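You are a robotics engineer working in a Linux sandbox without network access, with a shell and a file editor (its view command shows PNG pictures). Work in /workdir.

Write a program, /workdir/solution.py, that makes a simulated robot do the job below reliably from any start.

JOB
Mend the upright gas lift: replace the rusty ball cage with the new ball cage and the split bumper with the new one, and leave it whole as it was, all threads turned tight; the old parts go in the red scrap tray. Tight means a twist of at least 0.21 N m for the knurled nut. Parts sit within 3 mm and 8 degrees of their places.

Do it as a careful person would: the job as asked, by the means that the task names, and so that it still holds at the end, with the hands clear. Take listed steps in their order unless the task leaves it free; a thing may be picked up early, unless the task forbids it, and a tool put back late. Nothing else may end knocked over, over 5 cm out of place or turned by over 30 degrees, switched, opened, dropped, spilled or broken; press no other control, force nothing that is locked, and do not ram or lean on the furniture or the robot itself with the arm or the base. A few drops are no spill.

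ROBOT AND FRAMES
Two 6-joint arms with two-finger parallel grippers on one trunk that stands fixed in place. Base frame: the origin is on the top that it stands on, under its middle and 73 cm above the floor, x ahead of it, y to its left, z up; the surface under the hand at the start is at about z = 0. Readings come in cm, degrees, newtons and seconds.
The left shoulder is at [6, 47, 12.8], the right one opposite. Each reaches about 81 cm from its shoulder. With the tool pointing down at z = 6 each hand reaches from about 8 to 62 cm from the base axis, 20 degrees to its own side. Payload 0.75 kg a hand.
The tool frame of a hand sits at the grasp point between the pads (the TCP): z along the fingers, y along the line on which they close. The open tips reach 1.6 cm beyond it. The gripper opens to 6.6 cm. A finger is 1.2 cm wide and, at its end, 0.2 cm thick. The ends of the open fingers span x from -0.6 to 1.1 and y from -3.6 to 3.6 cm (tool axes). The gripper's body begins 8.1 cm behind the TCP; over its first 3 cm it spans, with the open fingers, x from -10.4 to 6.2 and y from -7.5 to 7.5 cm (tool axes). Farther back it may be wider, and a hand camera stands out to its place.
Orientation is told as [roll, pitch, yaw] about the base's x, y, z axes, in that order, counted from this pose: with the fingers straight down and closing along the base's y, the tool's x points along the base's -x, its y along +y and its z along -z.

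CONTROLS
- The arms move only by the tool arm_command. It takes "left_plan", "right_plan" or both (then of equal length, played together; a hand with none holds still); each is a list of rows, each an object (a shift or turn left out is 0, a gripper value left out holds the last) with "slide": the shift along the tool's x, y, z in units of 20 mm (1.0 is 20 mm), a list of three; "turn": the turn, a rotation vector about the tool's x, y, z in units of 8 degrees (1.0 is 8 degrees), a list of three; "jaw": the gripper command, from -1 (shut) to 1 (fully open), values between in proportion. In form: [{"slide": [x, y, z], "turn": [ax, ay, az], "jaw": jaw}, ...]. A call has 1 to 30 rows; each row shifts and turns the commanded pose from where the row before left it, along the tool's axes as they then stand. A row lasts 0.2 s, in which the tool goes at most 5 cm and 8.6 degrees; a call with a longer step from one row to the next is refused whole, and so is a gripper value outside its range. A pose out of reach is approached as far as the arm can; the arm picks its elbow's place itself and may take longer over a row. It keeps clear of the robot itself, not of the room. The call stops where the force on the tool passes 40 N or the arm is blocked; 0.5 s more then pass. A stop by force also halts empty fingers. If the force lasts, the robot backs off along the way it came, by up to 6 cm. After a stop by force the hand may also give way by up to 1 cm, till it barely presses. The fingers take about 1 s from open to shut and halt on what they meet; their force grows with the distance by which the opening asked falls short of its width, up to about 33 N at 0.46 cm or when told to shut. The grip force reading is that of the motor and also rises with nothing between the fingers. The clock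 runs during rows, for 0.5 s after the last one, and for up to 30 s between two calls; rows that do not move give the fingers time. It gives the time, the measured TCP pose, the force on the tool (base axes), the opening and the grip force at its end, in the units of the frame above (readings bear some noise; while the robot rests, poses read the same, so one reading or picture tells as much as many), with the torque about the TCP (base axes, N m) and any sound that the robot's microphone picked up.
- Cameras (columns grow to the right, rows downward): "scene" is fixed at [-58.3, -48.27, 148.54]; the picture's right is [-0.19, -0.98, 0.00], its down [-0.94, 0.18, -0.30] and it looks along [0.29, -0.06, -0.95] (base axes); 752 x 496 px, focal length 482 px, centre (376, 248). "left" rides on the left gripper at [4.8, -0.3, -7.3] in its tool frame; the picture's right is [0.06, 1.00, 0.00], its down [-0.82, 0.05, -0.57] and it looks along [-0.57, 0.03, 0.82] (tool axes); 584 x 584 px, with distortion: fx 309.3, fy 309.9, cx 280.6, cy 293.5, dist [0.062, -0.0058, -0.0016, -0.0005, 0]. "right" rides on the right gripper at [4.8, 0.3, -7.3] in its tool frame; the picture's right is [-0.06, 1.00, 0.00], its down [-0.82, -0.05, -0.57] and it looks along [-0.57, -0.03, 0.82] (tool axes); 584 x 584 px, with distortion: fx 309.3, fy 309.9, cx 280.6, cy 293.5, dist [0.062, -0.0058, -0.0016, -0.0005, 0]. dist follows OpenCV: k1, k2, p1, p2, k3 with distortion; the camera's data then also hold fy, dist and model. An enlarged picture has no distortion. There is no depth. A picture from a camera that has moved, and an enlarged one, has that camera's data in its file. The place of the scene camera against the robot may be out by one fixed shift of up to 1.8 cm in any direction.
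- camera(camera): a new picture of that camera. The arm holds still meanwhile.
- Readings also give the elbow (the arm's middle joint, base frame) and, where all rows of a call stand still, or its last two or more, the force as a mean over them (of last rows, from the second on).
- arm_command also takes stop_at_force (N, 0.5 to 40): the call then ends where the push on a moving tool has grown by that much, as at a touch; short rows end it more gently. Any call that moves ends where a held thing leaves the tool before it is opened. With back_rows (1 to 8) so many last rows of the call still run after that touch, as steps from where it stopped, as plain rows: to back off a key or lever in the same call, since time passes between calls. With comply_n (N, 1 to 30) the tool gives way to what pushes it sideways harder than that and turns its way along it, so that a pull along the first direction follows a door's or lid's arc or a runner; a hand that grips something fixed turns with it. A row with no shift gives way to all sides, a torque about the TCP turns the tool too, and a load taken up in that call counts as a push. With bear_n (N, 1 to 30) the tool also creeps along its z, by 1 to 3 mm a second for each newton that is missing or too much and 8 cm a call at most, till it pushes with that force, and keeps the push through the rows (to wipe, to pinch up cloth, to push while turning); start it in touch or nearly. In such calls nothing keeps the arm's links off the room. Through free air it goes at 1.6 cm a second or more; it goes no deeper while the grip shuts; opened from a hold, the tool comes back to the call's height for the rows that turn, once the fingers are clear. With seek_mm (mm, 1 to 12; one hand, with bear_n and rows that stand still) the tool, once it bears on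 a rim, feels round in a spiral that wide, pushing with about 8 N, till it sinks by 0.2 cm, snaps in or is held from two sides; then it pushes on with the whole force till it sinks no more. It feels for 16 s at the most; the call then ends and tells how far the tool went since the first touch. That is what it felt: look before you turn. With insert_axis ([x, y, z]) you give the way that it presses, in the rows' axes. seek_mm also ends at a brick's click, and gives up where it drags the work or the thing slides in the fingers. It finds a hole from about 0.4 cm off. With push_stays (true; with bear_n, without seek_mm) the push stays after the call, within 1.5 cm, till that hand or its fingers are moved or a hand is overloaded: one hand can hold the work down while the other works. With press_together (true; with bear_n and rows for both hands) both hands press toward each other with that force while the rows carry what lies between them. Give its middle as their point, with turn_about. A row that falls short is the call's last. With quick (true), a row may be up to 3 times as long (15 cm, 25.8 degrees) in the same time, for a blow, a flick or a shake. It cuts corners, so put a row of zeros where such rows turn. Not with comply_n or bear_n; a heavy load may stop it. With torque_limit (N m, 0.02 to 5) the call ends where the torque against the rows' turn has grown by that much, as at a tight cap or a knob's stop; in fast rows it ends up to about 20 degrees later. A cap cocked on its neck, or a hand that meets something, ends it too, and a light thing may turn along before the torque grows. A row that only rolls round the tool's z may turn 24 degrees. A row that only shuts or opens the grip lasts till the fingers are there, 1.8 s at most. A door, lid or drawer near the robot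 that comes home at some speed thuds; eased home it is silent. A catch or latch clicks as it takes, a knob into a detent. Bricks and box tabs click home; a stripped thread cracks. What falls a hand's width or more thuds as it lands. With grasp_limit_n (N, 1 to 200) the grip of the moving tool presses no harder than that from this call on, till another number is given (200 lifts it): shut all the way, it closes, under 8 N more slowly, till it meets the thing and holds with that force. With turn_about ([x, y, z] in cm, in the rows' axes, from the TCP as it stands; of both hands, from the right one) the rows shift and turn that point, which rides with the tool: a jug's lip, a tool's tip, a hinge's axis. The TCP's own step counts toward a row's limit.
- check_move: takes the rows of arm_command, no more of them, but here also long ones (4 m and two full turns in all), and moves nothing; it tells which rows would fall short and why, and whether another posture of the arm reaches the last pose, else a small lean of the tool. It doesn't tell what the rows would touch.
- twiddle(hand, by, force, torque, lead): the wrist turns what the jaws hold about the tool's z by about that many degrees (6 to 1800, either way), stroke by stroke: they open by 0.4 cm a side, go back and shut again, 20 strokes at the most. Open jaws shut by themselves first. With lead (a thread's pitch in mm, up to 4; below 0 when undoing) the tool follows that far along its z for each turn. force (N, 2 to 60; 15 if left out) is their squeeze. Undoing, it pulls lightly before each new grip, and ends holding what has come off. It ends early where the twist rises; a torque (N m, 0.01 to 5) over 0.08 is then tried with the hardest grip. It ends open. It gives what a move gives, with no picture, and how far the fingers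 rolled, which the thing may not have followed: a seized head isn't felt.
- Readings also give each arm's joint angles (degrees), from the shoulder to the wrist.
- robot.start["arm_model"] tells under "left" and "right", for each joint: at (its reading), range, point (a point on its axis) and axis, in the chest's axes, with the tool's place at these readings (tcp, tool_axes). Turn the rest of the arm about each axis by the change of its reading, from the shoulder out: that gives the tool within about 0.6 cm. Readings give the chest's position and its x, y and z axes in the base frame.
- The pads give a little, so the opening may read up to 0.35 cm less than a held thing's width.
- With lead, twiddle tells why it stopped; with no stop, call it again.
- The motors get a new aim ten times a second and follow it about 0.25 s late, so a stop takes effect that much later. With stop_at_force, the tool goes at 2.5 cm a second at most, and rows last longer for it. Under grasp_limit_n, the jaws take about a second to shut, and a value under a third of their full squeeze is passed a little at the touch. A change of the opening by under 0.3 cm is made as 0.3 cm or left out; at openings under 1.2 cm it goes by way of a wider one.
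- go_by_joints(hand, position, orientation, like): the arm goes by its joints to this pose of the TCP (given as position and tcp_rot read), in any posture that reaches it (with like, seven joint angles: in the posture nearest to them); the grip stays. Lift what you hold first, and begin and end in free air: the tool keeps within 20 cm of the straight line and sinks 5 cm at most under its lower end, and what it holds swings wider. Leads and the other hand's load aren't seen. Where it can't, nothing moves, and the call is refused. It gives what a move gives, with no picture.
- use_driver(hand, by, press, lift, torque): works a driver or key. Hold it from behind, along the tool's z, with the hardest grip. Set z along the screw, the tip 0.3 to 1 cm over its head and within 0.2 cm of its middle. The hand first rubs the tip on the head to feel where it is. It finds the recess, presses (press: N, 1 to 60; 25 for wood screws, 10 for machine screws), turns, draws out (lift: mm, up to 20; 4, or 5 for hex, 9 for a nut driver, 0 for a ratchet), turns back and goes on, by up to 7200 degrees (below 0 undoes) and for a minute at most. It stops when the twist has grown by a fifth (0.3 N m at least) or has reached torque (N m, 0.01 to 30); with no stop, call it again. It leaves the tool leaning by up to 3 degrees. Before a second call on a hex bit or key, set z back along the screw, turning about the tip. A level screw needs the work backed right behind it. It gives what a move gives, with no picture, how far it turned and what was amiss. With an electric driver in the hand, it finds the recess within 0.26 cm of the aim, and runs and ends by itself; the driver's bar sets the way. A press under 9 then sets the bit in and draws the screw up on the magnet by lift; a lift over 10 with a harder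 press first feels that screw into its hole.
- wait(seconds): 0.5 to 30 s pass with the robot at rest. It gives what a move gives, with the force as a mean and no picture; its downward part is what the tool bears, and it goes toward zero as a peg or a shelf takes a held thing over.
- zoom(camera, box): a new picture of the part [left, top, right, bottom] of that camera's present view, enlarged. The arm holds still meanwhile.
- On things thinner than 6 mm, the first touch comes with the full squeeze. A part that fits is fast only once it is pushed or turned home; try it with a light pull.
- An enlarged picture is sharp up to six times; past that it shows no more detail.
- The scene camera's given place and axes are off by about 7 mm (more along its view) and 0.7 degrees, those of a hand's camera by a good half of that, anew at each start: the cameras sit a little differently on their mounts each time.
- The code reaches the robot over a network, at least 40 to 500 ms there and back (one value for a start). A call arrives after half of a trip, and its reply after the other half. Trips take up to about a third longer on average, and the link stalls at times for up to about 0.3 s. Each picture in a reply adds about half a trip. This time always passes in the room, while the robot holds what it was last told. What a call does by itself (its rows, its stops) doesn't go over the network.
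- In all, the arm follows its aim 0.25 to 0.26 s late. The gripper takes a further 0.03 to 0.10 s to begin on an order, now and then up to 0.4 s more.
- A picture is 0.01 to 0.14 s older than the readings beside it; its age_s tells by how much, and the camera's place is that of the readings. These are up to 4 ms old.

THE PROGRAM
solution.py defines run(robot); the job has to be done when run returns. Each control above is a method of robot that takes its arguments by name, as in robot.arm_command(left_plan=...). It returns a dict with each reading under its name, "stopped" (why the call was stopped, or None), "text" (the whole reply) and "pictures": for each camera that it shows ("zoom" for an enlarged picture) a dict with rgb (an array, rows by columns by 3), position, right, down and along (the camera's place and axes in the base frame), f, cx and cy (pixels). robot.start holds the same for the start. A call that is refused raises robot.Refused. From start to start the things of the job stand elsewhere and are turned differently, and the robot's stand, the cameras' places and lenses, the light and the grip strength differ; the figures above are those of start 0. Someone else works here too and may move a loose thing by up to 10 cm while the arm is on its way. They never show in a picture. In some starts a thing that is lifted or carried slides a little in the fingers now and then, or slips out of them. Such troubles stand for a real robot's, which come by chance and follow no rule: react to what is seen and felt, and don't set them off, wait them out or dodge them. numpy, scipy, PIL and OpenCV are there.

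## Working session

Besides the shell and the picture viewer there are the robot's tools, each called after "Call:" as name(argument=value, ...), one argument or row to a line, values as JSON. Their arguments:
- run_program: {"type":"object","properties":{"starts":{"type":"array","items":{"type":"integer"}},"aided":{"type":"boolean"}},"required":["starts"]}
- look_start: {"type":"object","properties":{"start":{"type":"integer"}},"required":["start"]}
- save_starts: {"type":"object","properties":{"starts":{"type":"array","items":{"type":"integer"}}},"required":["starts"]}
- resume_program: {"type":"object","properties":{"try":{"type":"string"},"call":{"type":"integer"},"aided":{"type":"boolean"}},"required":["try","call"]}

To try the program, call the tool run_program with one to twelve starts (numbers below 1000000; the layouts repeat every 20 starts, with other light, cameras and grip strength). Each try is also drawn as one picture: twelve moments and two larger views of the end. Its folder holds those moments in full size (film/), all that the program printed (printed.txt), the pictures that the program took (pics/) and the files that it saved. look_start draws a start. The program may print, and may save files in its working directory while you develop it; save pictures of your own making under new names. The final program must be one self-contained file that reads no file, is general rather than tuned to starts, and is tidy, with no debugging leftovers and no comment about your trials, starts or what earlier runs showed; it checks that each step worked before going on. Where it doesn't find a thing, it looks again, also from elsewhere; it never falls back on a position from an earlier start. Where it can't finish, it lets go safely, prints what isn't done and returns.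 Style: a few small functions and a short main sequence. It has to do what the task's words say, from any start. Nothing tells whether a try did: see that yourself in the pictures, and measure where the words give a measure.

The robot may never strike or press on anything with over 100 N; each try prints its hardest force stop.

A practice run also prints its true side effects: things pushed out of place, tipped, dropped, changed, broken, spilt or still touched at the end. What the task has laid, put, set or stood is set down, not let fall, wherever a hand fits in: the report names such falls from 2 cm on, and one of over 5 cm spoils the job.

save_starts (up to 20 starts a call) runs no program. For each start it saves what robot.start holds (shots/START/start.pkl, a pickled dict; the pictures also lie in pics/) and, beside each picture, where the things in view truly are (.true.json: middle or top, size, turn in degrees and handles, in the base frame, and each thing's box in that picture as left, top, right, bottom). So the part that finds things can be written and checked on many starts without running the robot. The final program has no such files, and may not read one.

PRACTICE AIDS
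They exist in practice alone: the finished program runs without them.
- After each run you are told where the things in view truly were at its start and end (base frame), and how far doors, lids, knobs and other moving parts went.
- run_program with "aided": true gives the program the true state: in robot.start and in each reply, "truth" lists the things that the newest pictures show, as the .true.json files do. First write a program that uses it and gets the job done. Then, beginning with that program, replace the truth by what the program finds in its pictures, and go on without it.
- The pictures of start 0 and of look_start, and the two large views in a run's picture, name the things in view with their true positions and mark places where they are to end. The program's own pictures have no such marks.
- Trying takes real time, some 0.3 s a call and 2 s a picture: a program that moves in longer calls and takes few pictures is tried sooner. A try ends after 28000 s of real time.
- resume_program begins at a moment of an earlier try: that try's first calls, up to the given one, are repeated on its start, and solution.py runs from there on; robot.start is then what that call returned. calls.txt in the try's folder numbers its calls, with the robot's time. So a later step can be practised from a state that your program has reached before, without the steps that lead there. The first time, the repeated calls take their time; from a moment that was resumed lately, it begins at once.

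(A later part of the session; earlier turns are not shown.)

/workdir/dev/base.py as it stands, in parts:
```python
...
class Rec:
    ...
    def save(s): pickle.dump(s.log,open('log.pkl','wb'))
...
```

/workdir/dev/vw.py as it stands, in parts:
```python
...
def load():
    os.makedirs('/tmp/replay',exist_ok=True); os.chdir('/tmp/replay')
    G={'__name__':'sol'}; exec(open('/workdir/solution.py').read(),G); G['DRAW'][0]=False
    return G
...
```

Call:
run_program(
  starts=[7012,7013,7014,7015,7016,7017,7018,7019,7020,7022,7030,7031],
)

```text
start 7012: the program ran to its end; ended at 1094 s after 709 calls; force stops 0; side effects: none; picture: runs/043_start7012/film.png
truly, at the start (base frame, cm): new bumper middle [26.5, -6.0, 2.9], turned -90.0 degrees; new ball cage middle [26.5, 1.0, 2.4], turned -90.0 degrees; outer tube middle [30.5, 14.0, 12.6], turned -90.0 degrees; knurled nut middle [30.5, 14.0, 18.6], turned -90.0 degrees; red scrap tray top [38.5, -5.0, 1.6], turned -90.0 degrees; piston stand middle [30.5, 14.0, 10.3], turned -90.0 degrees; red scrap tray middle [38.5, -5.0, 2.7], turned -90.0 degrees; repair kit board middle [33.5, 14.0, 1.4], turned -90.0 degrees; gas lift leaflet middle [61.2, 12.0, 13.3], turned -91.0 degrees
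truly, at the end (base frame, cm): outer tube middle [30.5, 14.3, 12.6], turned -90.0 degrees; knurled nut middle [30.4, 14.3, 18.6], turned -35.0 degrees; rusty ball cage middle [37.5, -2.7, 2.0], turned -88.0 degrees; split bumper middle [37.7, -6.7, 2.5], turned -20.0 degrees; red scrap tray top [38.4, -5.0, 1.6], turned -90.0 degrees; piston stand middle [30.4, 14.3, 10.3], turned -90.0 degrees; repair kit board middle [33.5, 14.0, 1.4], turned -90.0 degrees; red scrap tray middle [38.4, -5.0, 2.7], turned -90.0 degrees

start 7013: the program ran to its end; ended at 1189 s after 760 calls; force stops 0; side effects: none; picture: runs/043_start7013/film.png
truly, at the start (base frame, cm): new bumper middle [26.5, -11.0, 2.9], turned -90.0 degrees; new ball cage middle [26.5, -4.0, 2.4], turned -90.0 degrees; outer tube middle [30.5, 9.0, 12.6], turned -90.0 degrees; knurled nut middle [30.5, 9.0, 18.6], turned -90.0 degrees; red scrap tray top [38.5, -10.0, 1.6], turned -90.0 degrees; piston stand middle [30.5, 9.0, 10.3], turned -90.0 degrees; red scrap tray middle [38.5, -10.0, 2.7], turned -90.0 degrees; repair kit board middle [33.5, 9.0, 1.4], turned -90.0 degrees; gas lift leaflet middle [62.0, 4.6, 13.3], turned -91.0 degrees
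truly, at the end (base frame, cm): outer tube middle [30.4, 9.3, 12.6], turned -90.0 degrees; knurled nut middle [30.4, 9.3, 18.6], turned -34.0 degrees; rusty ball cage middle [37.7, -7.9, 2.0], turned -89.0 degrees; split bumper middle [37.8, -11.9, 2.5], turned -90.0 degrees; red scrap tray top [38.4, -10.0, 1.6], turned -90.0 degrees; piston stand middle [30.4, 9.3, 10.3], turned -90.0 degrees; repair kit board middle [33.5, 9.0, 1.4], turned -90.0 degrees; red scrap tray middle [38.4, -10.0, 2.7], turned -90.0 degrees

start 7014: the program ran to its end; ended at 1050 s after 682 calls; force stops 0; side effects: none; picture: runs/043_start7014/film.png
truly, at the start (base frame, cm): new bumper middle [26.5, -6.0, 2.9], turned -90.0 degrees; new ball cage middle [26.5, 1.0, 2.4], turned -90.0 degrees; outer tube middle [30.5, 14.0, 12.6], turned -90.0 degrees; knurled nut middle [30.5, 14.0, 18.6], turned -90.0 degrees; red scrap tray top [38.5, -5.0, 1.6], turned -90.0 degrees; red scrap tray middle [38.5, -5.0, 2.7], turned -90.0 degrees; piston stand middle [30.5, 14.0, 10.3], turned -90.0 degrees; repair kit board middle [33.5, 14.0, 1.4], turned -90.0 degrees; gas lift leaflet middle [60.9, 9.1, 13.3], turned -92.0 degrees
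truly, at the end (base frame, cm): outer tube middle [30.2, 14.3, 12.6], turned -91.0 degrees; knurled nut middle [30.2, 14.2, 18.6], turned -41.0 degrees; rusty ball cage middle [37.9, -2.6, 2.0], turned -92.0 degrees; split bumper middle [37.7, -6.7, 2.5], turned -91.0 degrees; red scrap tray top [38.4, -5.0, 1.6], turned -90.0 degrees; piston stand middle [30.2, 14.2, 10.3], turned -91.0 degrees; repair kit board middle [33.5, 14.1, 1.4], turned -90.0 degrees; red scrap tray middle [38.4, -5.0, 2.7], turned -90.0 degrees

start 7015: the program ran to its end; ended at 1382 s after 845 calls; force stops 0; side effects: none; picture: runs/043_start7015/film.png
truly, at the start (base frame, cm): new bumper middle [26.5, -11.0, 2.9], turned -90.0 degrees; new ball cage middle [26.5, -4.0, 2.4], turned -90.0 degrees; outer tube middle [30.5, 9.0, 12.6], turned -90.0 degrees; knurled nut middle [30.5, 9.0, 18.6], turned -90.0 degrees; red scrap tray top [38.5, -10.0, 1.6], turned -90.0 degrees; piston stand middle [30.5, 9.0, 10.3], turned -90.0 degrees; red scrap tray middle [38.5, -10.0, 2.7], turned -90.0 degrees; repair kit board middle [33.5, 9.0, 1.4], turned -90.0 degrees; gas lift leaflet middle [60.9, 8.7, 13.3], turned -87.0 degrees
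truly, at the end (base frame, cm): outer tube middle [30.2, 9.2, 12.6], turned -94.0 degrees; knurled nut middle [30.2, 9.3, 18.6], turned -50.0 degrees; rusty ball cage middle [38.0, -7.1, 2.0], turned 102.0 degrees; split bumper middle [38.1, -11.8, 2.5], turned -89.0 degrees; red scrap tray top [38.4, -9.2, 1.6], turned -90.0 degrees; piston stand middle [30.2, 9.3, 10.3], turned -92.0 degrees; repair kit board middle [33.5, 9.1, 1.4], turned -90.0 degrees; red scrap tray middle [38.4, -9.2, 2.7], turned -90.0 degrees

start 7016: the program ran to its end; ended at 1038 s after 752 calls; force stops 0; side effects: none; picture: runs/043_start7016/film.png
truly, at the start (base frame, cm): new bumper middle [26.5, -6.0, 2.9], turned -90.0 degrees; new ball cage middle [26.5, 1.0, 2.4], turned -90.0 degrees; outer tube middle [30.5, 14.0, 12.6], turned -90.0 degrees; knurled nut middle [30.5, 14.0, 18.6], turned -90.0 degrees; red scrap tray top [38.5, -5.0, 1.6], turned -90.0 degrees; piston stand middle [30.5, 14.0, 10.3], turned -90.0 degrees; red scrap tray middle [38.5, -5.0, 2.7], turned -90.0 degrees; repair kit board middle [33.5, 14.0, 1.4], turned -90.0 degrees; gas lift leaflet middle [61.4, 14.2, 13.3], turned -92.0 degrees
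truly, at the end (base frame, cm): outer tube middle [30.5, 14.1, 12.6], turned -90.0 degrees; knurled nut middle [30.4, 14.2, 18.6], turned -40.0 degrees; rusty ball cage middle [37.9, -3.0, 2.0], turned -91.0 degrees; split bumper middle [38.1, -7.0, 2.5], turned -113.0 degrees; red scrap tray top [38.4, -4.9, 1.6], turned -90.0 degrees; piston stand middle [30.4, 14.2, 10.3], turned -90.0 degrees; repair kit board middle [33.5, 14.0, 1.4], turned -90.0 degrees; red scrap tray middle [38.4, -4.9, 2.7], turned -90.0 degrees

start 7017: the program ran to its end; ended at 1043 s after 758 calls; force stops 0; side effects: none; picture: runs/043_start7017/film.png
truly, at the start (base frame, cm): new bumper middle [26.5, -6.0, 2.9], turned -90.0 degrees; new ball cage middle [26.5, 1.0, 2.4], turned -90.0 degrees; outer tube middle [30.5, 14.0, 12.6], turned -90.0 degrees; knurled nut middle [30.5, 14.0, 18.6], turned -90.0 degrees; red scrap tray top [38.5, -5.0, 1.6], turned -90.0 degrees; red scrap tray middle [38.5, -5.0, 2.7], turned -90.0 degrees; piston stand middle [30.5, 14.0, 10.3], turned -90.0 degrees; repair kit board middle [33.5, 14.0, 1.4], turned -90.0 degrees; gas lift leaflet middle [60.2, 14.0, 13.3], turned -90.0 degrees
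truly, at the end (base frame, cm): outer tube middle [30.6, 14.3, 12.6], turned -110.0 degrees; knurled nut middle [30.5, 14.3, 18.6], turned -35.0 degrees; rusty ball cage middle [37.7, -2.8, 2.0], turned -112.0 degrees; split bumper middle [37.7, -6.9, 2.5], turned -98.0 degrees; red scrap tray top [38.5, -5.0, 1.6], turned -90.0 degrees; piston stand middle [30.5, 14.3, 10.3], turned -90.0 degrees; repair kit board middle [33.5, 14.1, 1.4], turned -90.0 degrees; red scrap tray middle [38.5, -5.0, 2.7], turned -90.0 degrees

start 7018: the program ran to its end; ended at 1258 s after 705 calls; force stops 0; side effects: none; picture: runs/043_start7018/film.png
truly, at the start (base frame, cm): new bumper middle [26.5, -6.0, 2.9], turned -90.0 degrees; new ball cage middle [26.5, 1.0, 2.4], turned -90.0 degrees; outer tube middle [30.5, 14.0, 12.6], turned -90.0 degrees; knurled nut middle [30.5, 14.0, 18.6], turned -90.0 degrees; red scrap tray top [38.5, -5.0, 1.6], turned -90.0 degrees; red scrap tray middle [38.5, -5.0, 2.7], turned -90.0 degrees; piston stand middle [30.5, 14.0, 10.3], turned -90.0 degrees; repair kit board middle [33.5, 14.0, 1.4], turned -90.0 degrees; gas lift leaflet middle [60.5, 14.0, 13.3], turned -90.0 degrees
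truly, at the end (base frame, cm): outer tube middle [30.2, 14.2, 12.6], turned -95.0 degrees; knurled nut middle [30.1, 14.2, 18.6], turned -34.0 degrees; rusty ball cage middle [37.9, -2.3, 2.0], turned -89.0 degrees; split bumper middle [38.1, -6.9, 2.5], turned -72.0 degrees; red scrap tray top [38.5, -4.4, 1.6], turned -90.0 degrees; piston stand middle [30.1, 14.2, 10.3], turned -94.0 degrees; repair kit board middle [33.5, 14.0, 1.4], turned -90.0 degrees; red scrap tray middle [38.5, -4.4, 2.7], turned -90.0 degrees

start 7019: the program ran to its end; ended at 1054 s after 653 calls; force stops 0; side effects: none; picture: runs/043_start7019/film.png
truly, at the start (base frame, cm): new bumper middle [26.5, -6.0, 2.9], turned -90.0 degrees; new ball cage middle [26.5, 1.0, 2.4], turned -90.0 degrees; outer tube middle [30.5, 14.0, 12.6], turned -90.0 degrees; knurled nut middle [30.5, 14.0, 18.6], turned -90.0 degrees; red scrap tray top [38.5, -5.0, 1.6], turned -90.0 degrees; piston stand middle [30.5, 14.0, 10.3], turned -90.0 degrees; red scrap tray middle [38.5, -5.0, 2.7], turned -90.0 degrees; repair kit board middle [33.5, 14.0, 1.4], turned -90.0 degrees; gas lift leaflet middle [60.5, 14.0, 13.3], turned -90.0 degrees
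truly, at the end (base frame, cm): outer tube middle [30.2, 14.2, 12.6], turned -94.0 degrees; knurled nut middle [30.2, 14.1, 18.6], turned -33.0 degrees; rusty ball cage middle [38.1, -3.0, 2.0], turned -90.0 degrees; split bumper middle [38.0, -6.9, 2.5], turned -92.0 degrees; red scrap tray top [38.5, -4.9, 1.6], turned -90.0 degrees; piston stand middle [30.2, 14.1, 10.3], turned -92.0 degrees; repair kit board middle [33.5, 14.1, 1.4], turned -90.0 degrees; red scrap tray middle [38.5, -4.9, 2.7], turned -90.0 degrees

start 7020: the program ran to its end; ended at 1111 s after 745 calls; force stops 0; side effects: none; picture: runs/043_start7020/film.png
truly, at the start (base frame, cm): new bumper middle [26.5, -11.0, 2.9], turned -90.0 degrees; new ball cage middle [26.5, -4.0, 2.4], turned -90.0 degrees; outer tube middle [30.5, 9.0, 12.6], turned -90.0 degrees; knurled nut middle [30.5, 9.0, 18.6], turned -90.0 degrees; red scrap tray top [38.5, -10.0, 1.6], turned -90.0 degrees; piston stand middle [30.5, 9.0, 10.3], turned -90.0 degrees; red scrap tray middle [38.5, -10.0, 2.7], turned -90.0 degrees; repair kit board middle [33.5, 9.0, 1.4], turned -90.0 degrees; gas lift leaflet middle [61.3, 7.7, 13.3], turned -88.0 degrees
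truly, at the end (base frame, cm): outer tube middle [30.2, 9.3, 12.6], turned -94.0 degrees; knurled nut middle [30.2, 9.2, 18.6], turned -43.0 degrees; rusty ball cage middle [37.9, -8.1, 2.0], turned -90.0 degrees; split bumper middle [38.1, -12.1, 2.5], turned -23.0 degrees; red scrap tray top [38.4, -10.0, 1.6], turned -90.0 degrees; piston stand middle [30.2, 9.2, 10.3], turned -92.0 degrees; red scrap tray middle [38.4, -10.0, 2.7], turned -90.0 degrees; repair kit board middle [33.5, 9.1, 1.4], turned -90.0 degrees

start 7022: the program ran to its end; ended at 983 s after 695 calls; force stops 0; side effects: none; picture: runs/043_start7022/film.png
truly, at the start (base frame, cm): new bumper middle [26.5, -6.0, 2.9], turned -90.0 degrees; new ball cage middle [26.5, 1.0, 2.4], turned -90.0 degrees; outer tube middle [30.5, 14.0, 12.6], turned -90.0 degrees; knurled nut middle [30.5, 14.0, 18.6], turned -90.0 degrees; red scrap tray top [35.8, -4.1, 1.6], turned -99.0 degrees; piston stand middle [30.5, 14.0, 10.3], turned -90.0 degrees; red scrap tray middle [35.8, -4.1, 2.7], turned -99.0 degrees; repair kit board middle [33.5, 14.0, 1.4], turned -90.0 degrees; gas lift leaflet middle [60.7, 15.9, 13.3], turned -90.0 degrees
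truly, at the end (base frame, cm): outer tube middle [30.3, 14.1, 12.6], turned -86.0 degrees; knurled nut middle [30.3, 14.2, 18.6], turned -66.0 degrees; rusty ball cage middle [35.6, -2.0, 2.0], turned -98.0 degrees; split bumper middle [34.9, -5.9, 2.5], turned -95.0 degrees; red scrap tray top [35.7, -4.1, 1.6], turned -99.0 degrees; piston stand middle [30.3, 14.2, 10.3], turned -91.0 degrees; repair kit board middle [33.5, 14.0, 1.4], turned -90.0 degrees; red scrap tray middle [35.7, -4.1, 2.7], turned -99.0 degrees

start 7030: the program ran to its end; ended at 1169 s after 737 calls; force stops 0; side effects: none; picture: runs/043_start7030/film.png
truly, at the start (base frame, cm): new bumper middle [26.5, -11.0, 2.9], turned -90.0 degrees; new ball cage middle [26.5, -4.0, 2.4], turned -90.0 degrees; outer tube middle [30.5, 9.0, 12.6], turned -90.0 degrees; knurled nut middle [30.5, 9.0, 18.6], turned -90.0 degrees; red scrap tray top [38.5, -10.0, 1.6], turned -90.0 degrees; piston stand middle [30.5, 9.0, 10.3], turned -90.0 degrees; red scrap tray middle [38.5, -10.0, 2.7], turned -90.0 degrees; repair kit board middle [33.5, 9.0, 1.4], turned -90.0 degrees; gas lift leaflet middle [60.7, 0.5, 13.3], turned -89.0 degrees
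truly, at the end (base frame, cm): outer tube middle [30.2, 9.2, 12.6], turned -93.0 degrees; knurled nut middle [30.2, 9.2, 18.6], turned -52.0 degrees; rusty ball cage middle [38.0, -7.9, 2.0], turned -88.0 degrees; split bumper middle [38.1, -11.9, 2.5], turned -89.0 degrees; red scrap tray top [38.5, -10.0, 1.6], turned -90.0 degrees; piston stand middle [30.2, 9.2, 10.3], turned -92.0 degrees; red scrap tray middle [38.5, -10.0, 2.7], turned -90.0 degrees; repair kit board middle [33.5, 9.0, 1.4], turned -90.0 degrees

start 7031: the program ran to its end; ended at 1147 s after 731 calls; force stops 0; side effects: none; picture: runs/043_start7031/film.png
truly, at the start (base frame, cm): new bumper middle [26.5, -11.0, 2.9], turned -90.0 degrees; new ball cage middle [26.5, -4.0, 2.4], turned -90.0 degrees; outer tube middle [30.5, 9.0, 12.6], turned -90.0 degrees; knurled nut middle [30.5, 9.0, 18.6], turned -90.0 degrees; red scrap tray top [38.5, -10.0, 1.6], turned -90.0 degrees; piston stand middle [30.5, 9.0, 10.3], turned -90.0 degrees; red scrap tray middle [38.5, -10.0, 2.7], turned -90.0 degrees; repair kit board middle [33.5, 9.0, 1.4], turned -90.0 degrees; gas lift leaflet middle [61.0, 2.6, 13.3], turned -90.0 degrees
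truly, at the end (base frame, cm): outer tube middle [30.3, 9.2, 12.6], turned -91.0 degrees; knurled nut middle [30.3, 9.2, 18.6], turned -32.0 degrees; rusty ball cage middle [38.1, -7.9, 2.0], turned -91.0 degrees; split bumper middle [37.9, -11.8, 2.5], turned -92.0 degrees; red scrap tray top [38.5, -9.9, 1.6], turned -90.0 degrees; piston stand middle [30.3, 9.2, 10.3], turned -91.0 degrees; red scrap tray middle [38.5, -9.9, 2.7], turned -90.0 degrees; repair kit board middle [33.5, 9.1, 1.4], turned -90.0 degrees
```

```bash
cd /workdir && cat runs/04[23]_*/printed.txt | wc -c && for d in runs/04[23]_*; do cmp -s $d/solution.py solution.py || echo "differs $d"; done; cmp solution.py final_042.py && echo same-as-final; grep -n "open(\|truth\|pickle\|imwrite\|print(" solution.py; ls runs/043_start7031/pics | tail -4; cat runs/043_start7031/pics/$(ls runs/043_start7031/pics | grep left.json | tail -1); 
python3 - <<'EOF'
import glob,json,os,numpy as np
from PIL import Image, ImageDraw
for d in sorted(glob.glob('/workdir/runs/04[23]_*')):
    fs=sorted(glob.glob(d+'/pics/*.json'),key=lambda f:int(os.path.basename(f).split('_')[0]))
    print(os.path.basename(d),len(fs),'left',sum('left' in f for f in fs),'right',sum('right' in f for f in fs))
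d='/workdir/runs/043_start7019'
fs=sorted(glob.glob(d+'/pics/*.json'),key=lambda f:int(os.path.basename(f).split('_')[0]))
print(' | '.join('%s %s'%(os.path.basename(f)[:5],np.round(json.load(open(f))['position']).astype(int).tolist()) for f in fs[14:]))
EOF
```

```text
0
same-as-final
1283:        print(f"Stopped, as {why}. Not done:", ", ".join(f"{step.__name__.replace('_', ' ')} {part.name}" for step, part in steps))
784_right.json
784_right.png
786_right.json
786_right.png
{"position": [26.19, 8.87, 29.6], "right": [-0.0956, 0.9945, 0.0427], "down": [0.8095, 0.0527, 0.5847], "along": [0.5793, 0.0905, -0.8101], "f": 309.3, "cx": 280.6, "cy": 293.5, "fy": 309.9, "dist": [0.062, -0.0058, -0.0016, -0.0005, 0], "model": "radial", "age_s": 0.021}042_start7000 139 left 113 right 25
042_start7001 140 left 117 right 22
042_start7002 135 left 112 right 22
042_start7003 142 left 116 right 25
042_start7004 134 left 112 right 21
042_start7005 133 left 111 right 21
042_start7006 136 left 113 right 22
042_start7007 134 left 112 right 21
042_start7008 140 left 117 right 22
042_start7009 139 left 117 right 21
042_start7010 150 left 120 right 29
042_start7011 138 left 112 right 25
043_start7012 136 left 112 right 23
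043_start7013 138 left 112 right 25
043_start7014 134 left 112 right 21
043_start7015 140 left 114 right 25
043_start7016 141 left 117 right 23
043_start7017 135 left 113 right 21
043_start7018 138 left 115 right 22
043_start7019 136 left 113 right 22
043_start7020 139 left 113 right 25
043_start7022 135 left 113 right 21
043_start7030 138 left 112 right 25
043_start7031 141 left 115 right 25
029_r [26, -7, 33] | 031_r [22, -5, 32] | 035_r [20, -4, 31] | 043_l [27, 14, 29] | 045_l [28, 18, 30] | 058_l [27, 15, 27] | 061_l [35, 11, 27] | 073_l [33, 10, 27] | 077_l [35, 11, 27] | 083_l [33, 10, 27] | 086_l [35, 11, 27] | 097_l [33, 10, 27] | 101_l [35, 11, 27] | 109_l [33, 10, 27] | 112_l [35, 11, 28] | 119_l [33, 10, 28] | 122_l [35, 11, 28] | 136_l [33, 10, 28] | 143_l [35, 11, 29] | 152_l [33, 10, 28] | 156_l [33, 10, 29] | 161_l [28, 27, 15] | 170_l [26, 14, 30] | 179_l [26, 14, 37] | 181_l [27, 19, 37] | 184_l [19, 43, 22] | 194_l [26, 13, 30] | 208_l [26, 14, 30] | 211_l [26, 18, 30] | 214_l [30, 30, 15] | 222_l [27, 14, 29] | 228_l [26, 14, 30] | 230_l [27, 18, 30] | 234_l [19, -2, 14] | 245_r [18, -2, 15] | 247_r [19, -1, 12] | 259_r [19, -1, 15] | 262_r [34, -3, 22] | 265_r [34, -3, 15] | 274_r [34, -3, 16] | 279_l [26, 14, 30] | 286_l [26, 14, 30] | 288_l [26, 18, 30] | 291_l [21, 21, 14] | 299_l [26, 14, 29] | 309_l [26, 14, 30] | 311_l [26, 18, 30] | 315_l [19, -2, 15] | 326_r [18, -2, 16] | 328_r [18, -2, 13] | 335_r [19, -1, 15] | 338_r [34, -7, 22] | 341_r [34, -7, 16] | 349_r [34, -7, 16] | 355_l [31, -8, 17] | 357_l [30, -9, 14] | 375_l [30, -9, 16] | 379_l [26, 19, 30] | 382_l [26, 14, 29] | 386_l [27, 14, 29] | 389_l [27, 14, 28] | 392_l [27, 14, 26] | 399_l [27, 14, 23] | 403_l [26, 14, 30] | 407_l [20, 23, 14] | 409_l [20, 23, 12] | 415_l [20, 23, 15]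 | 418_l [26, 18, 30] | 420_l [27, 14, 29] | 423_l [27, 14, 28] | 426_l [27, 14, 27] | 429_l [26, 14, 26] | 434_l [26, 14, 24] | 438_l [26, 14, 29] | 441_l [23, 1, 16] | 443_l [22, 1, 12] | 450_l [22, 0, 15] | 453_l [26, 18, 30] | 455_l [26, 14, 29] | 466_l [26, 14, 28] | 469_l [26, 14, 27] | 473_l [26, 14, 26] | 476_l [26, 14, 25] | 480_l [26, 14, 29] | 483_l [30, 30, 14] | 485_l [30, 30, 12] | 493_l [30, 30, 15] | 496_l [27, 18, 30] | 498_l [27, 14, 29] | 509_l [26, 14, 28] | 512_l [27, 14, 27] | 515_l [26, 14, 26] | 517_l [26, 14, 26] | 522_l [26, 14, 30] | 526_l [19, 43, 25] | 528_l [19, 42, 22] | 534_l [19, 43, 22] | 537_l [26, 19, 37] | 539_l [26, 13, 36] | 545_l [27, 14, 36] | 567_l [27, 14, 24] | 570_l [27, 14, 23] | 572_l [27, 14, 23] | 578_l [26, 14, 30] | 582_l [28, 27, 15] | 584_l [28, 27, 13] | 591_l [28, 27, 15] | 594_l [26, 18, 30] | 596_l [26, 14, 29] | 601_l [26, 14, 28] | 604_l [26, 14, 28] | 609_l [33, 10, 27] | 618_l [33, 10, 28] | 628_l [33, 10, 27] | 636_l [33, 10, 27] | 646_l [32, 10, 27] | 666_l [32, 10, 27] | 675_l [32, 10, 27] | 683_l [26, 13, 27] | 699_l [26, 14, 30] | 704_r [34, -2, 16] | 706_r [34, -6, 16]
```

```bash
cd /workdir && python3 - <<'EOF'
import glob,json,os,numpy as np
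from PIL import Image, ImageDraw
runs=sorted(glob.glob('/workdir/runs/04[23]_*'))
W=130
sheet=Image.new('RGB',(W*10+20,W*12),'white')
for k,d in enumerate(runs):
    fs=sorted(glob.glob(d+'/pics/*_left.json'),key=lambda f:int(os.path.basename(f).split('_')[0]))
    pos=np.array([json.load(open(f))['position'] for f in fs])
    sy=pos[-1][1]
    # the look from above after each part has been let go on the rod
    idx=[i for i in range(1,len(fs)) if abs(pos[i][1]-sy)<1.5 and abs(pos[i-1][1]-sy)<1.5 and pos[i][2]>28.7 and pos[i-1][2]<26.8 and abs(pos[i-1][0]-pos[-1][0])<1.5 and i>45]
    idx=[i for i in idx if i<len(fs)-1]
    allf=sorted(glob.glob(d+'/pics/*t.json'),key=lambda f:int(os.path.basename(f).split('_')[0]))
    P=[(os.path.basename(f)[:5],np.array(json.load(open(f))['position'])) for f in allf]
    sweeps=[(n,p.round().astype(int).tolist()) for n,p in P if int(n[:3])>75 and p[2]>28 and abs(p[1]-sy)>9]
    print(os.path.basename(d),len(idx),sweeps)
    for j,i in enumerate(idx[:4]+[len(fs)-1]):
        im=Image.open(fs[i][:-4]+'png').crop((225,130,355,290)).resize((W,W),Image.LANCZOS)
        if j==0: ImageDraw.Draw(im).text((2,2),d[-4:],fill='red')
        sheet.paste(im,((k//12)*(5*W+20)+j*W,(k%12)*W))
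sheet.save('/tmp/stack.png')
EOF
```

```text
042_start7000 5 []
042_start7001 5 []
042_start7002 5 []
042_start7003 5 []
042_start7004 5 []
042_start7005 5 []
042_start7006 5 []
042_start7007 5 []
042_start7008 5 []
042_start7009 5 []
042_start7010 5 [('381_l', [20, 26, 32]), ('383_l', [34, 24, 31]), ('387_l', [27, 21, 32]), ('391_l', [26, 31, 32])]
042_start7011 5 []
043_start7012 5 [('309_r', [20, -1, 31])]
043_start7013 5 []
043_start7014 5 []
043_start7015 5 []
043_start7016 5 []
043_start7017 5 []
043_start7018 5 []
043_start7019 5 []
043_start7020 5 []
043_start7022 5 []
043_start7030 5 []
043_start7031 5 []
```

View /tmp/stack.png

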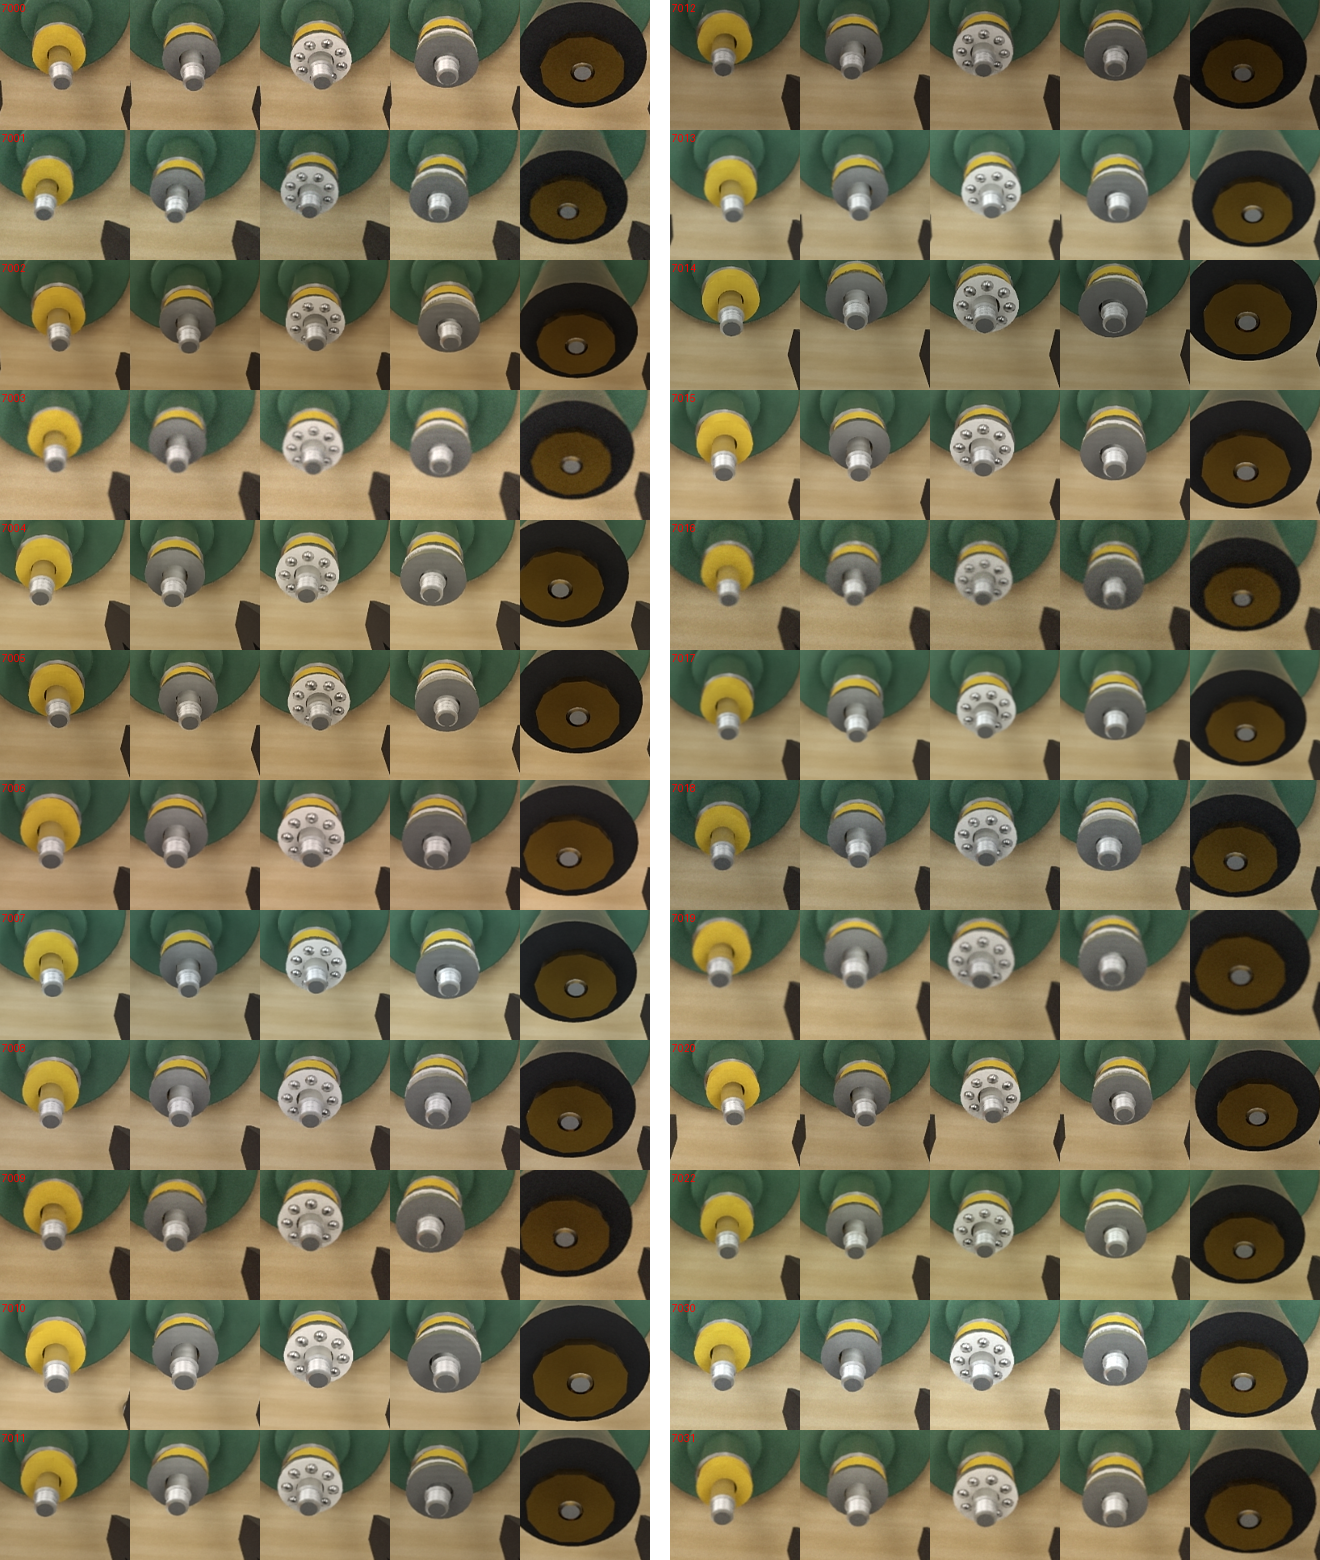

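View /workdir/runs/043_start7031/film.png

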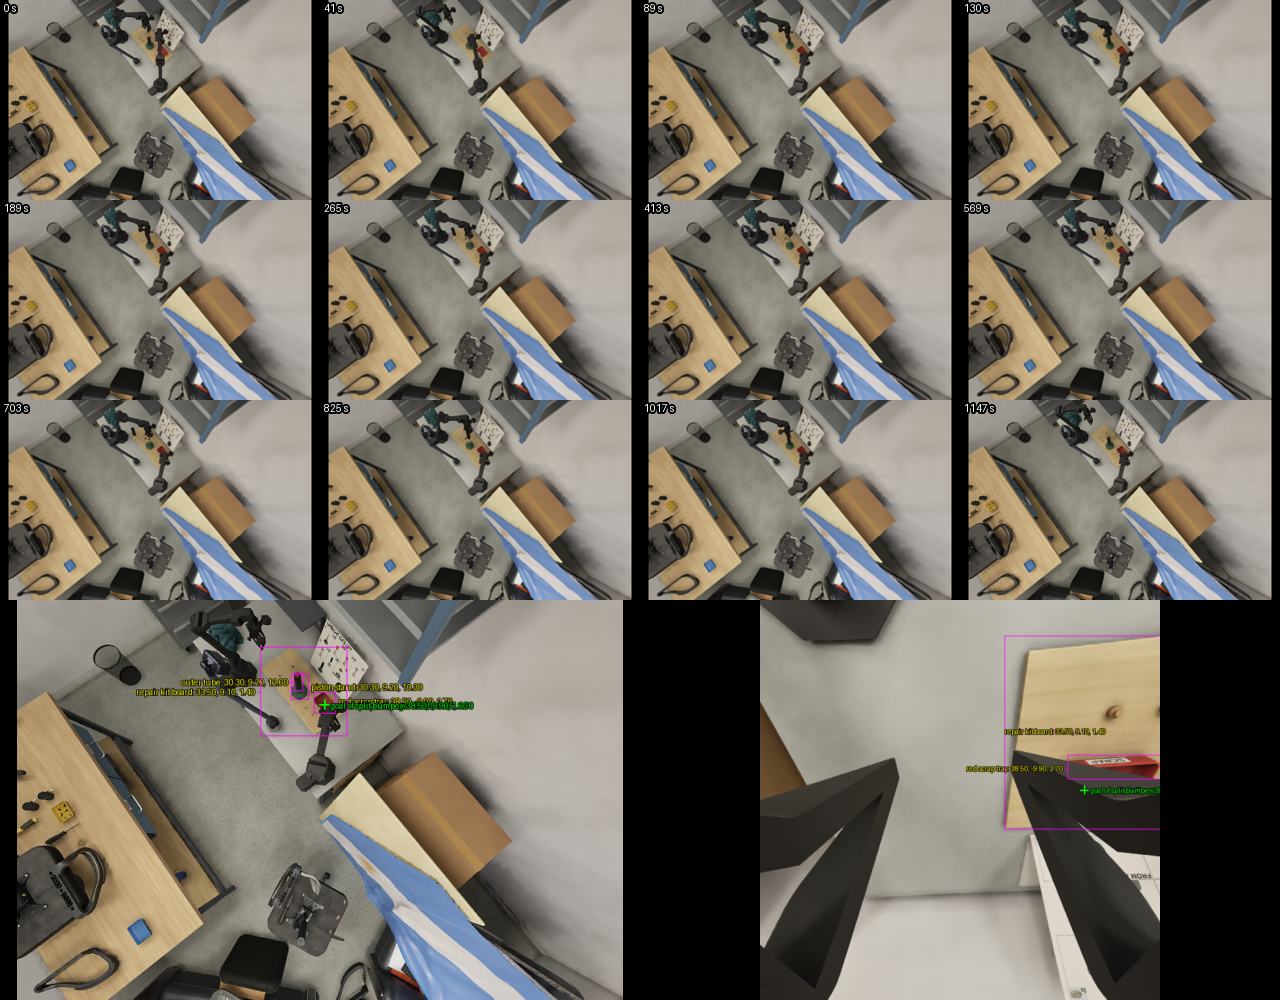

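```bash
cd /workdir && python3 - <<'EOF'
import glob,json,os,numpy as np
from PIL import Image, ImageDraw
def seq(d):
    fs=sorted(glob.glob(d+'/pics/*t.json'),key=lambda f:int(os.path.basename(f).split('_')[0]))
    return [(int(os.path.basename(f).split('_')[0]),f) for f in fs]
sel=[f for n,f in seq('runs/042_start7010') if 335<=n<=440][:18]+[f for n,f in seq('runs/043_start7012') if 280<=n<=345][:12]
W=230; sheet=Image.new('RGB',(W*6,W*((len(sel)+5)//6)),'white')
for k,f in enumerate(sel):
    im=Image.open(f[:-4]+'png').convert('RGB').resize((W,W),Image.LANCZOS)
    ImageDraw.Draw(im).text((2,2),f[14:18]+' '+os.path.basename(f)[:5]+' '+str(np.round(json.load(open(f))['position']).astype(int).tolist()),fill='blue')
    sheet.paste(im,(k%6*W,k//6*W))
sheet.save('/tmp/extra.png')
# count looks from above at the stand with empty fingers and low looks, to spot repeated picks
for d in sorted(glob.glob('runs/04[23]_*')):
    P=[(n,'left' in f,np.array(json.load(open(f))['position'])) for n,f in seq(d) if n>60]
    sy=[p for n,l,p in P if l][-1][1]
    print(d[-4:],'low left',sum(l and p[2]<20 for n,l,p in P),'low right',sum((not l) and p[2]<24 for n,l,p in P),'beside',sum(l and 3<p[1]-sy<7 and p[2]>28 for n,l,p in P if n>100))
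EOF
```

```text
7000 low left 20 low right 18 beside 11
7001 low left 20 low right 15 beside 11
7002 low left 20 low right 14 beside 11
7003 low left 20 low right 18 beside 12
7004 low left 20 low right 14 beside 11
7005 low left 20 low right 14 beside 11
7006 low left 21 low right 14 beside 11
7007 low left 20 low right 14 beside 11
7008 low left 25 low right 14 beside 11
7009 low left 20 low right 14 beside 12
7010 low left 22 low right 22 beside 12
7011 low left 20 low right 18 beside 11
7012 low left 20 low right 15 beside 11
7013 low left 20 low right 18 beside 11
7014 low left 20 low right 14 beside 11
7015 low left 20 low right 18 beside 11
7016 low left 20 low right 16 beside 11
7017 low left 20 low right 14 beside 11
7018 low left 20 low right 14 beside 11
7019 low left 20 low right 14 beside 11
7020 low left 20 low right 18 beside 11
7022 low left 21 low right 14 beside 11
7030 low left 20 low right 18 beside 11
7031 low left 21 low right 18 beside 11
```

View /tmp/extra.png

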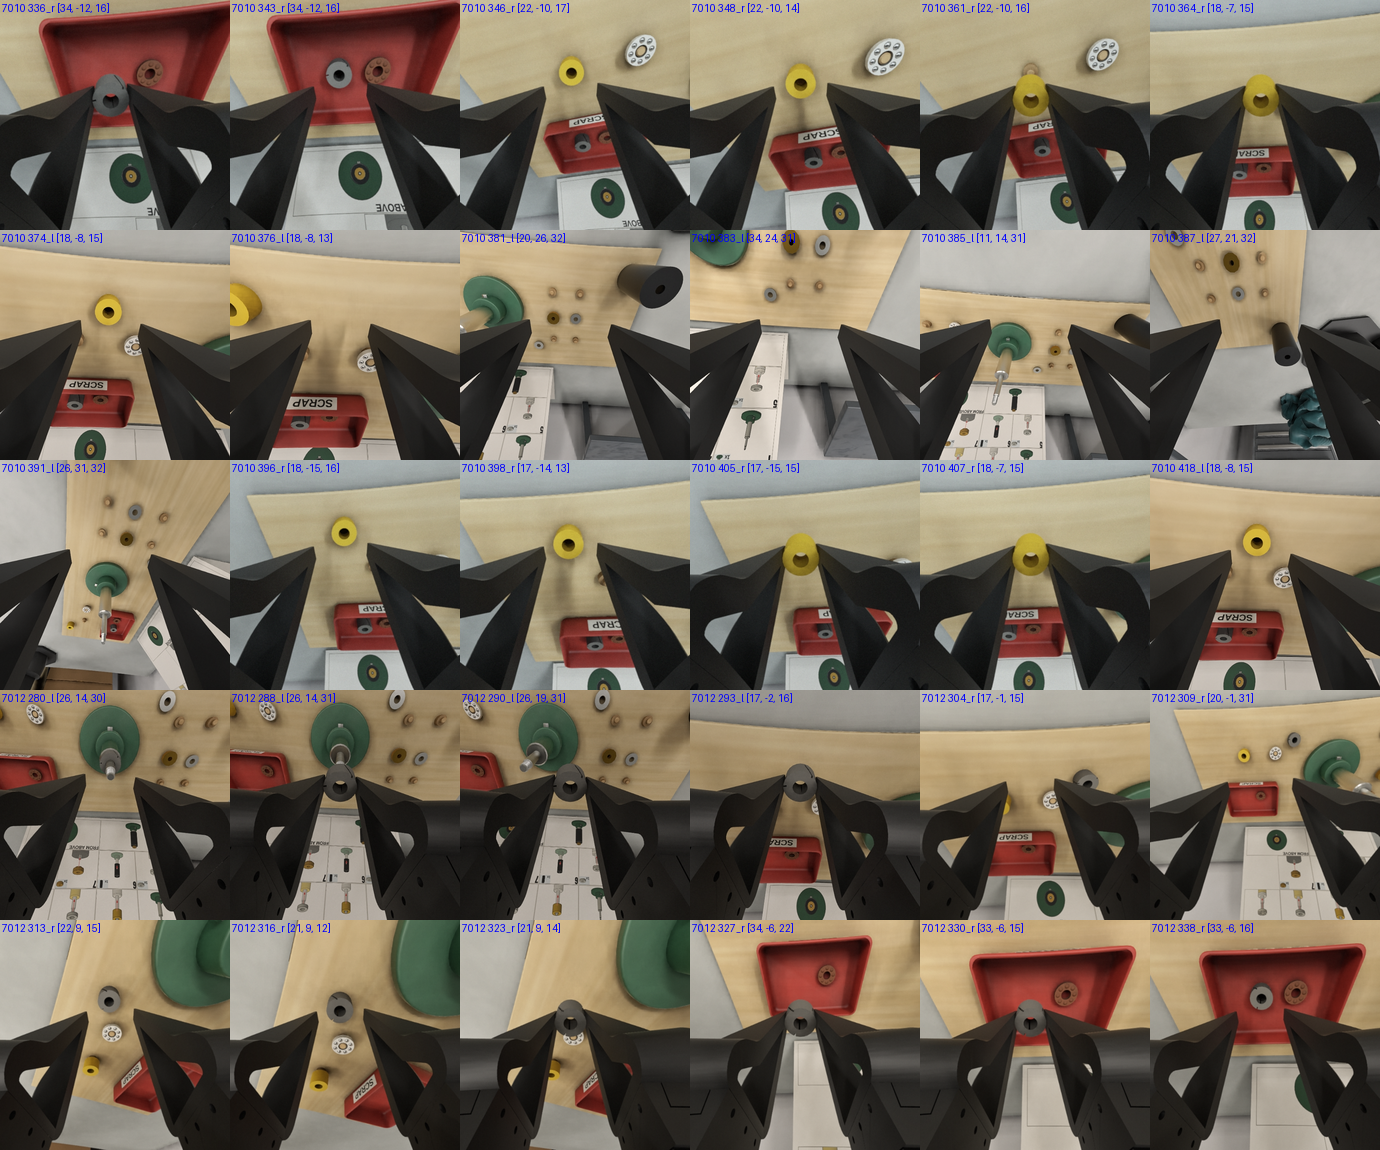

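```bash
cd /workdir && python3 - <<'EOF'
import glob,json,os,numpy as np,difflib
from PIL import Image, ImageDraw
def seq(d):
    fs=sorted(glob.glob(d+'/pics/*t.json'),key=lambda f:int(os.path.basename(f).split('_')[0]))
    P=[(f,np.array(json.load(open(f))['position'])) for f in fs]
    sy=[p for f,p in P if 'left' in f][-1][1]
    def tag(f,p):
        h='L' if 'left' in f else 'R'; y=p[1]-sy
        return h+('low+' if p[2]<20 and y>0 else 'low-' if p[2]<20 else 'tube' if y>22 else 'nut' if p[0]>30.5 and abs(y)<7 else 'side' if 3<y<7 else 'rod' if abs(y)<3 else 'far')
    return [f for f,p in P],[tag(f,p) for f,p in P]
refs={False:seq('runs/042_start7005')[1],True:seq('runs/043_start7013')[1]}
sel=[]
for d in sorted(glob.glob('runs/04[23]_*')):
    fs,t=seq(d); ref=refs[int(d[-4:])%20 in (0,10,11,13,15)]
    ex=[(j1,j2) for op,i1,i2,j1,j2 in difflib.SequenceMatcher(None,ref,t,autojunk=False).get_opcodes() if op!='equal' and j2-j1>i2-i1 and j1>20]
    print(d[-4:],[(os.path.basename(fs[a])[:3],t[a:b]) for a,b in ex])
    if d[-4:] not in ('7010','7012'):
        for a,b in ex:
            if b-a>1 and set(t[a:b])!={'Lnut'}: sel.append(fs[max(0,a-3):a+5])
W=175; sheet=Image.new('RGB',(W*8,W*len(sel)),'white')
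for r,row in enumerate(sel):
  for k,f in enumerate(row):
    im=Image.open(f[:-4]+'png').convert('RGB').crop((70,30,510,470)).resize((W,W),Image.LANCZOS)
    ImageDraw.Draw(im).text((2,2),f[14:18]+' '+os.path.basename(f)[:5],fill='blue'); sheet.paste(im,(k*W,r*W))
sheet.save('/tmp/extra2.png')
EOF
```

```text
7000 [('586', ['Lrod'])]
7001 [('236', ['Rlow-']), ('576', ['Lrod', 'Ltube', 'Ltube', 'Ltube', 'Ltube', 'Ltube'])]
7002 [('525', ['Lrod'])]
7003 [('343', ['Rlow-', 'Rlow-', 'Rlow-', 'Rlow-']), ('592', ['Lrod']), ('608', ['Lside', 'Lrod', 'Lrod', 'Lrod'])]
7004 [('522', ['Lrod'])]
7005 []
7006 [('399', ['Llow+']), ('497', ['Lrod'])]
7007 [('571', ['Lrod'])]
7008 [('405', ['Llow+', 'Llow+', 'Llow+', 'Llow+', 'Llow+']), ('520', ['Lrod'])]
7009 [('432', ['Lrod']), ('592', ['Lside', 'Lrod', 'Lrod', 'Lrod']), ('650', ['Lrod'])]
7010 [('381', ['Lfar', 'Lfar', 'Lside', 'Lfar', 'Ltube', 'Rlow-', 'Rlow-', 'Rlow-', 'Rlow-', 'Llow-', 'Llow-']), ('489', ['Lrod'])]
7011 []
7012 [('309', ['Rfar', 'Rlow-']), ('549', ['Lrod'])]
7013 []
7014 [('529', ['Lrod'])]
7015 [('533', ['Lrod']), ('620', ['Lrod'])]
7016 [('318', ['Rlow-', 'Rlow-']), ('540', ['Lrod', 'Ltube', 'Ltube', 'Ltube', 'Ltube', 'Ltube'])]
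7017 [('534', ['Lrod', 'Lrod'])]
7018 [('532', ['Lrod']), ('551', ['Lrod', 'Lrod'])]
7019 [('522', ['Lrod']), ('539', ['Lrod'])]
7020 [('792', ['Lrod'])]
7022 [('351', ['Llow-']), ('515', ['Lrod'])]
7030 []
7031 [('382', ['Llow-']), ('387', ['Lrod']), ('654', ['Lrod'])]
```

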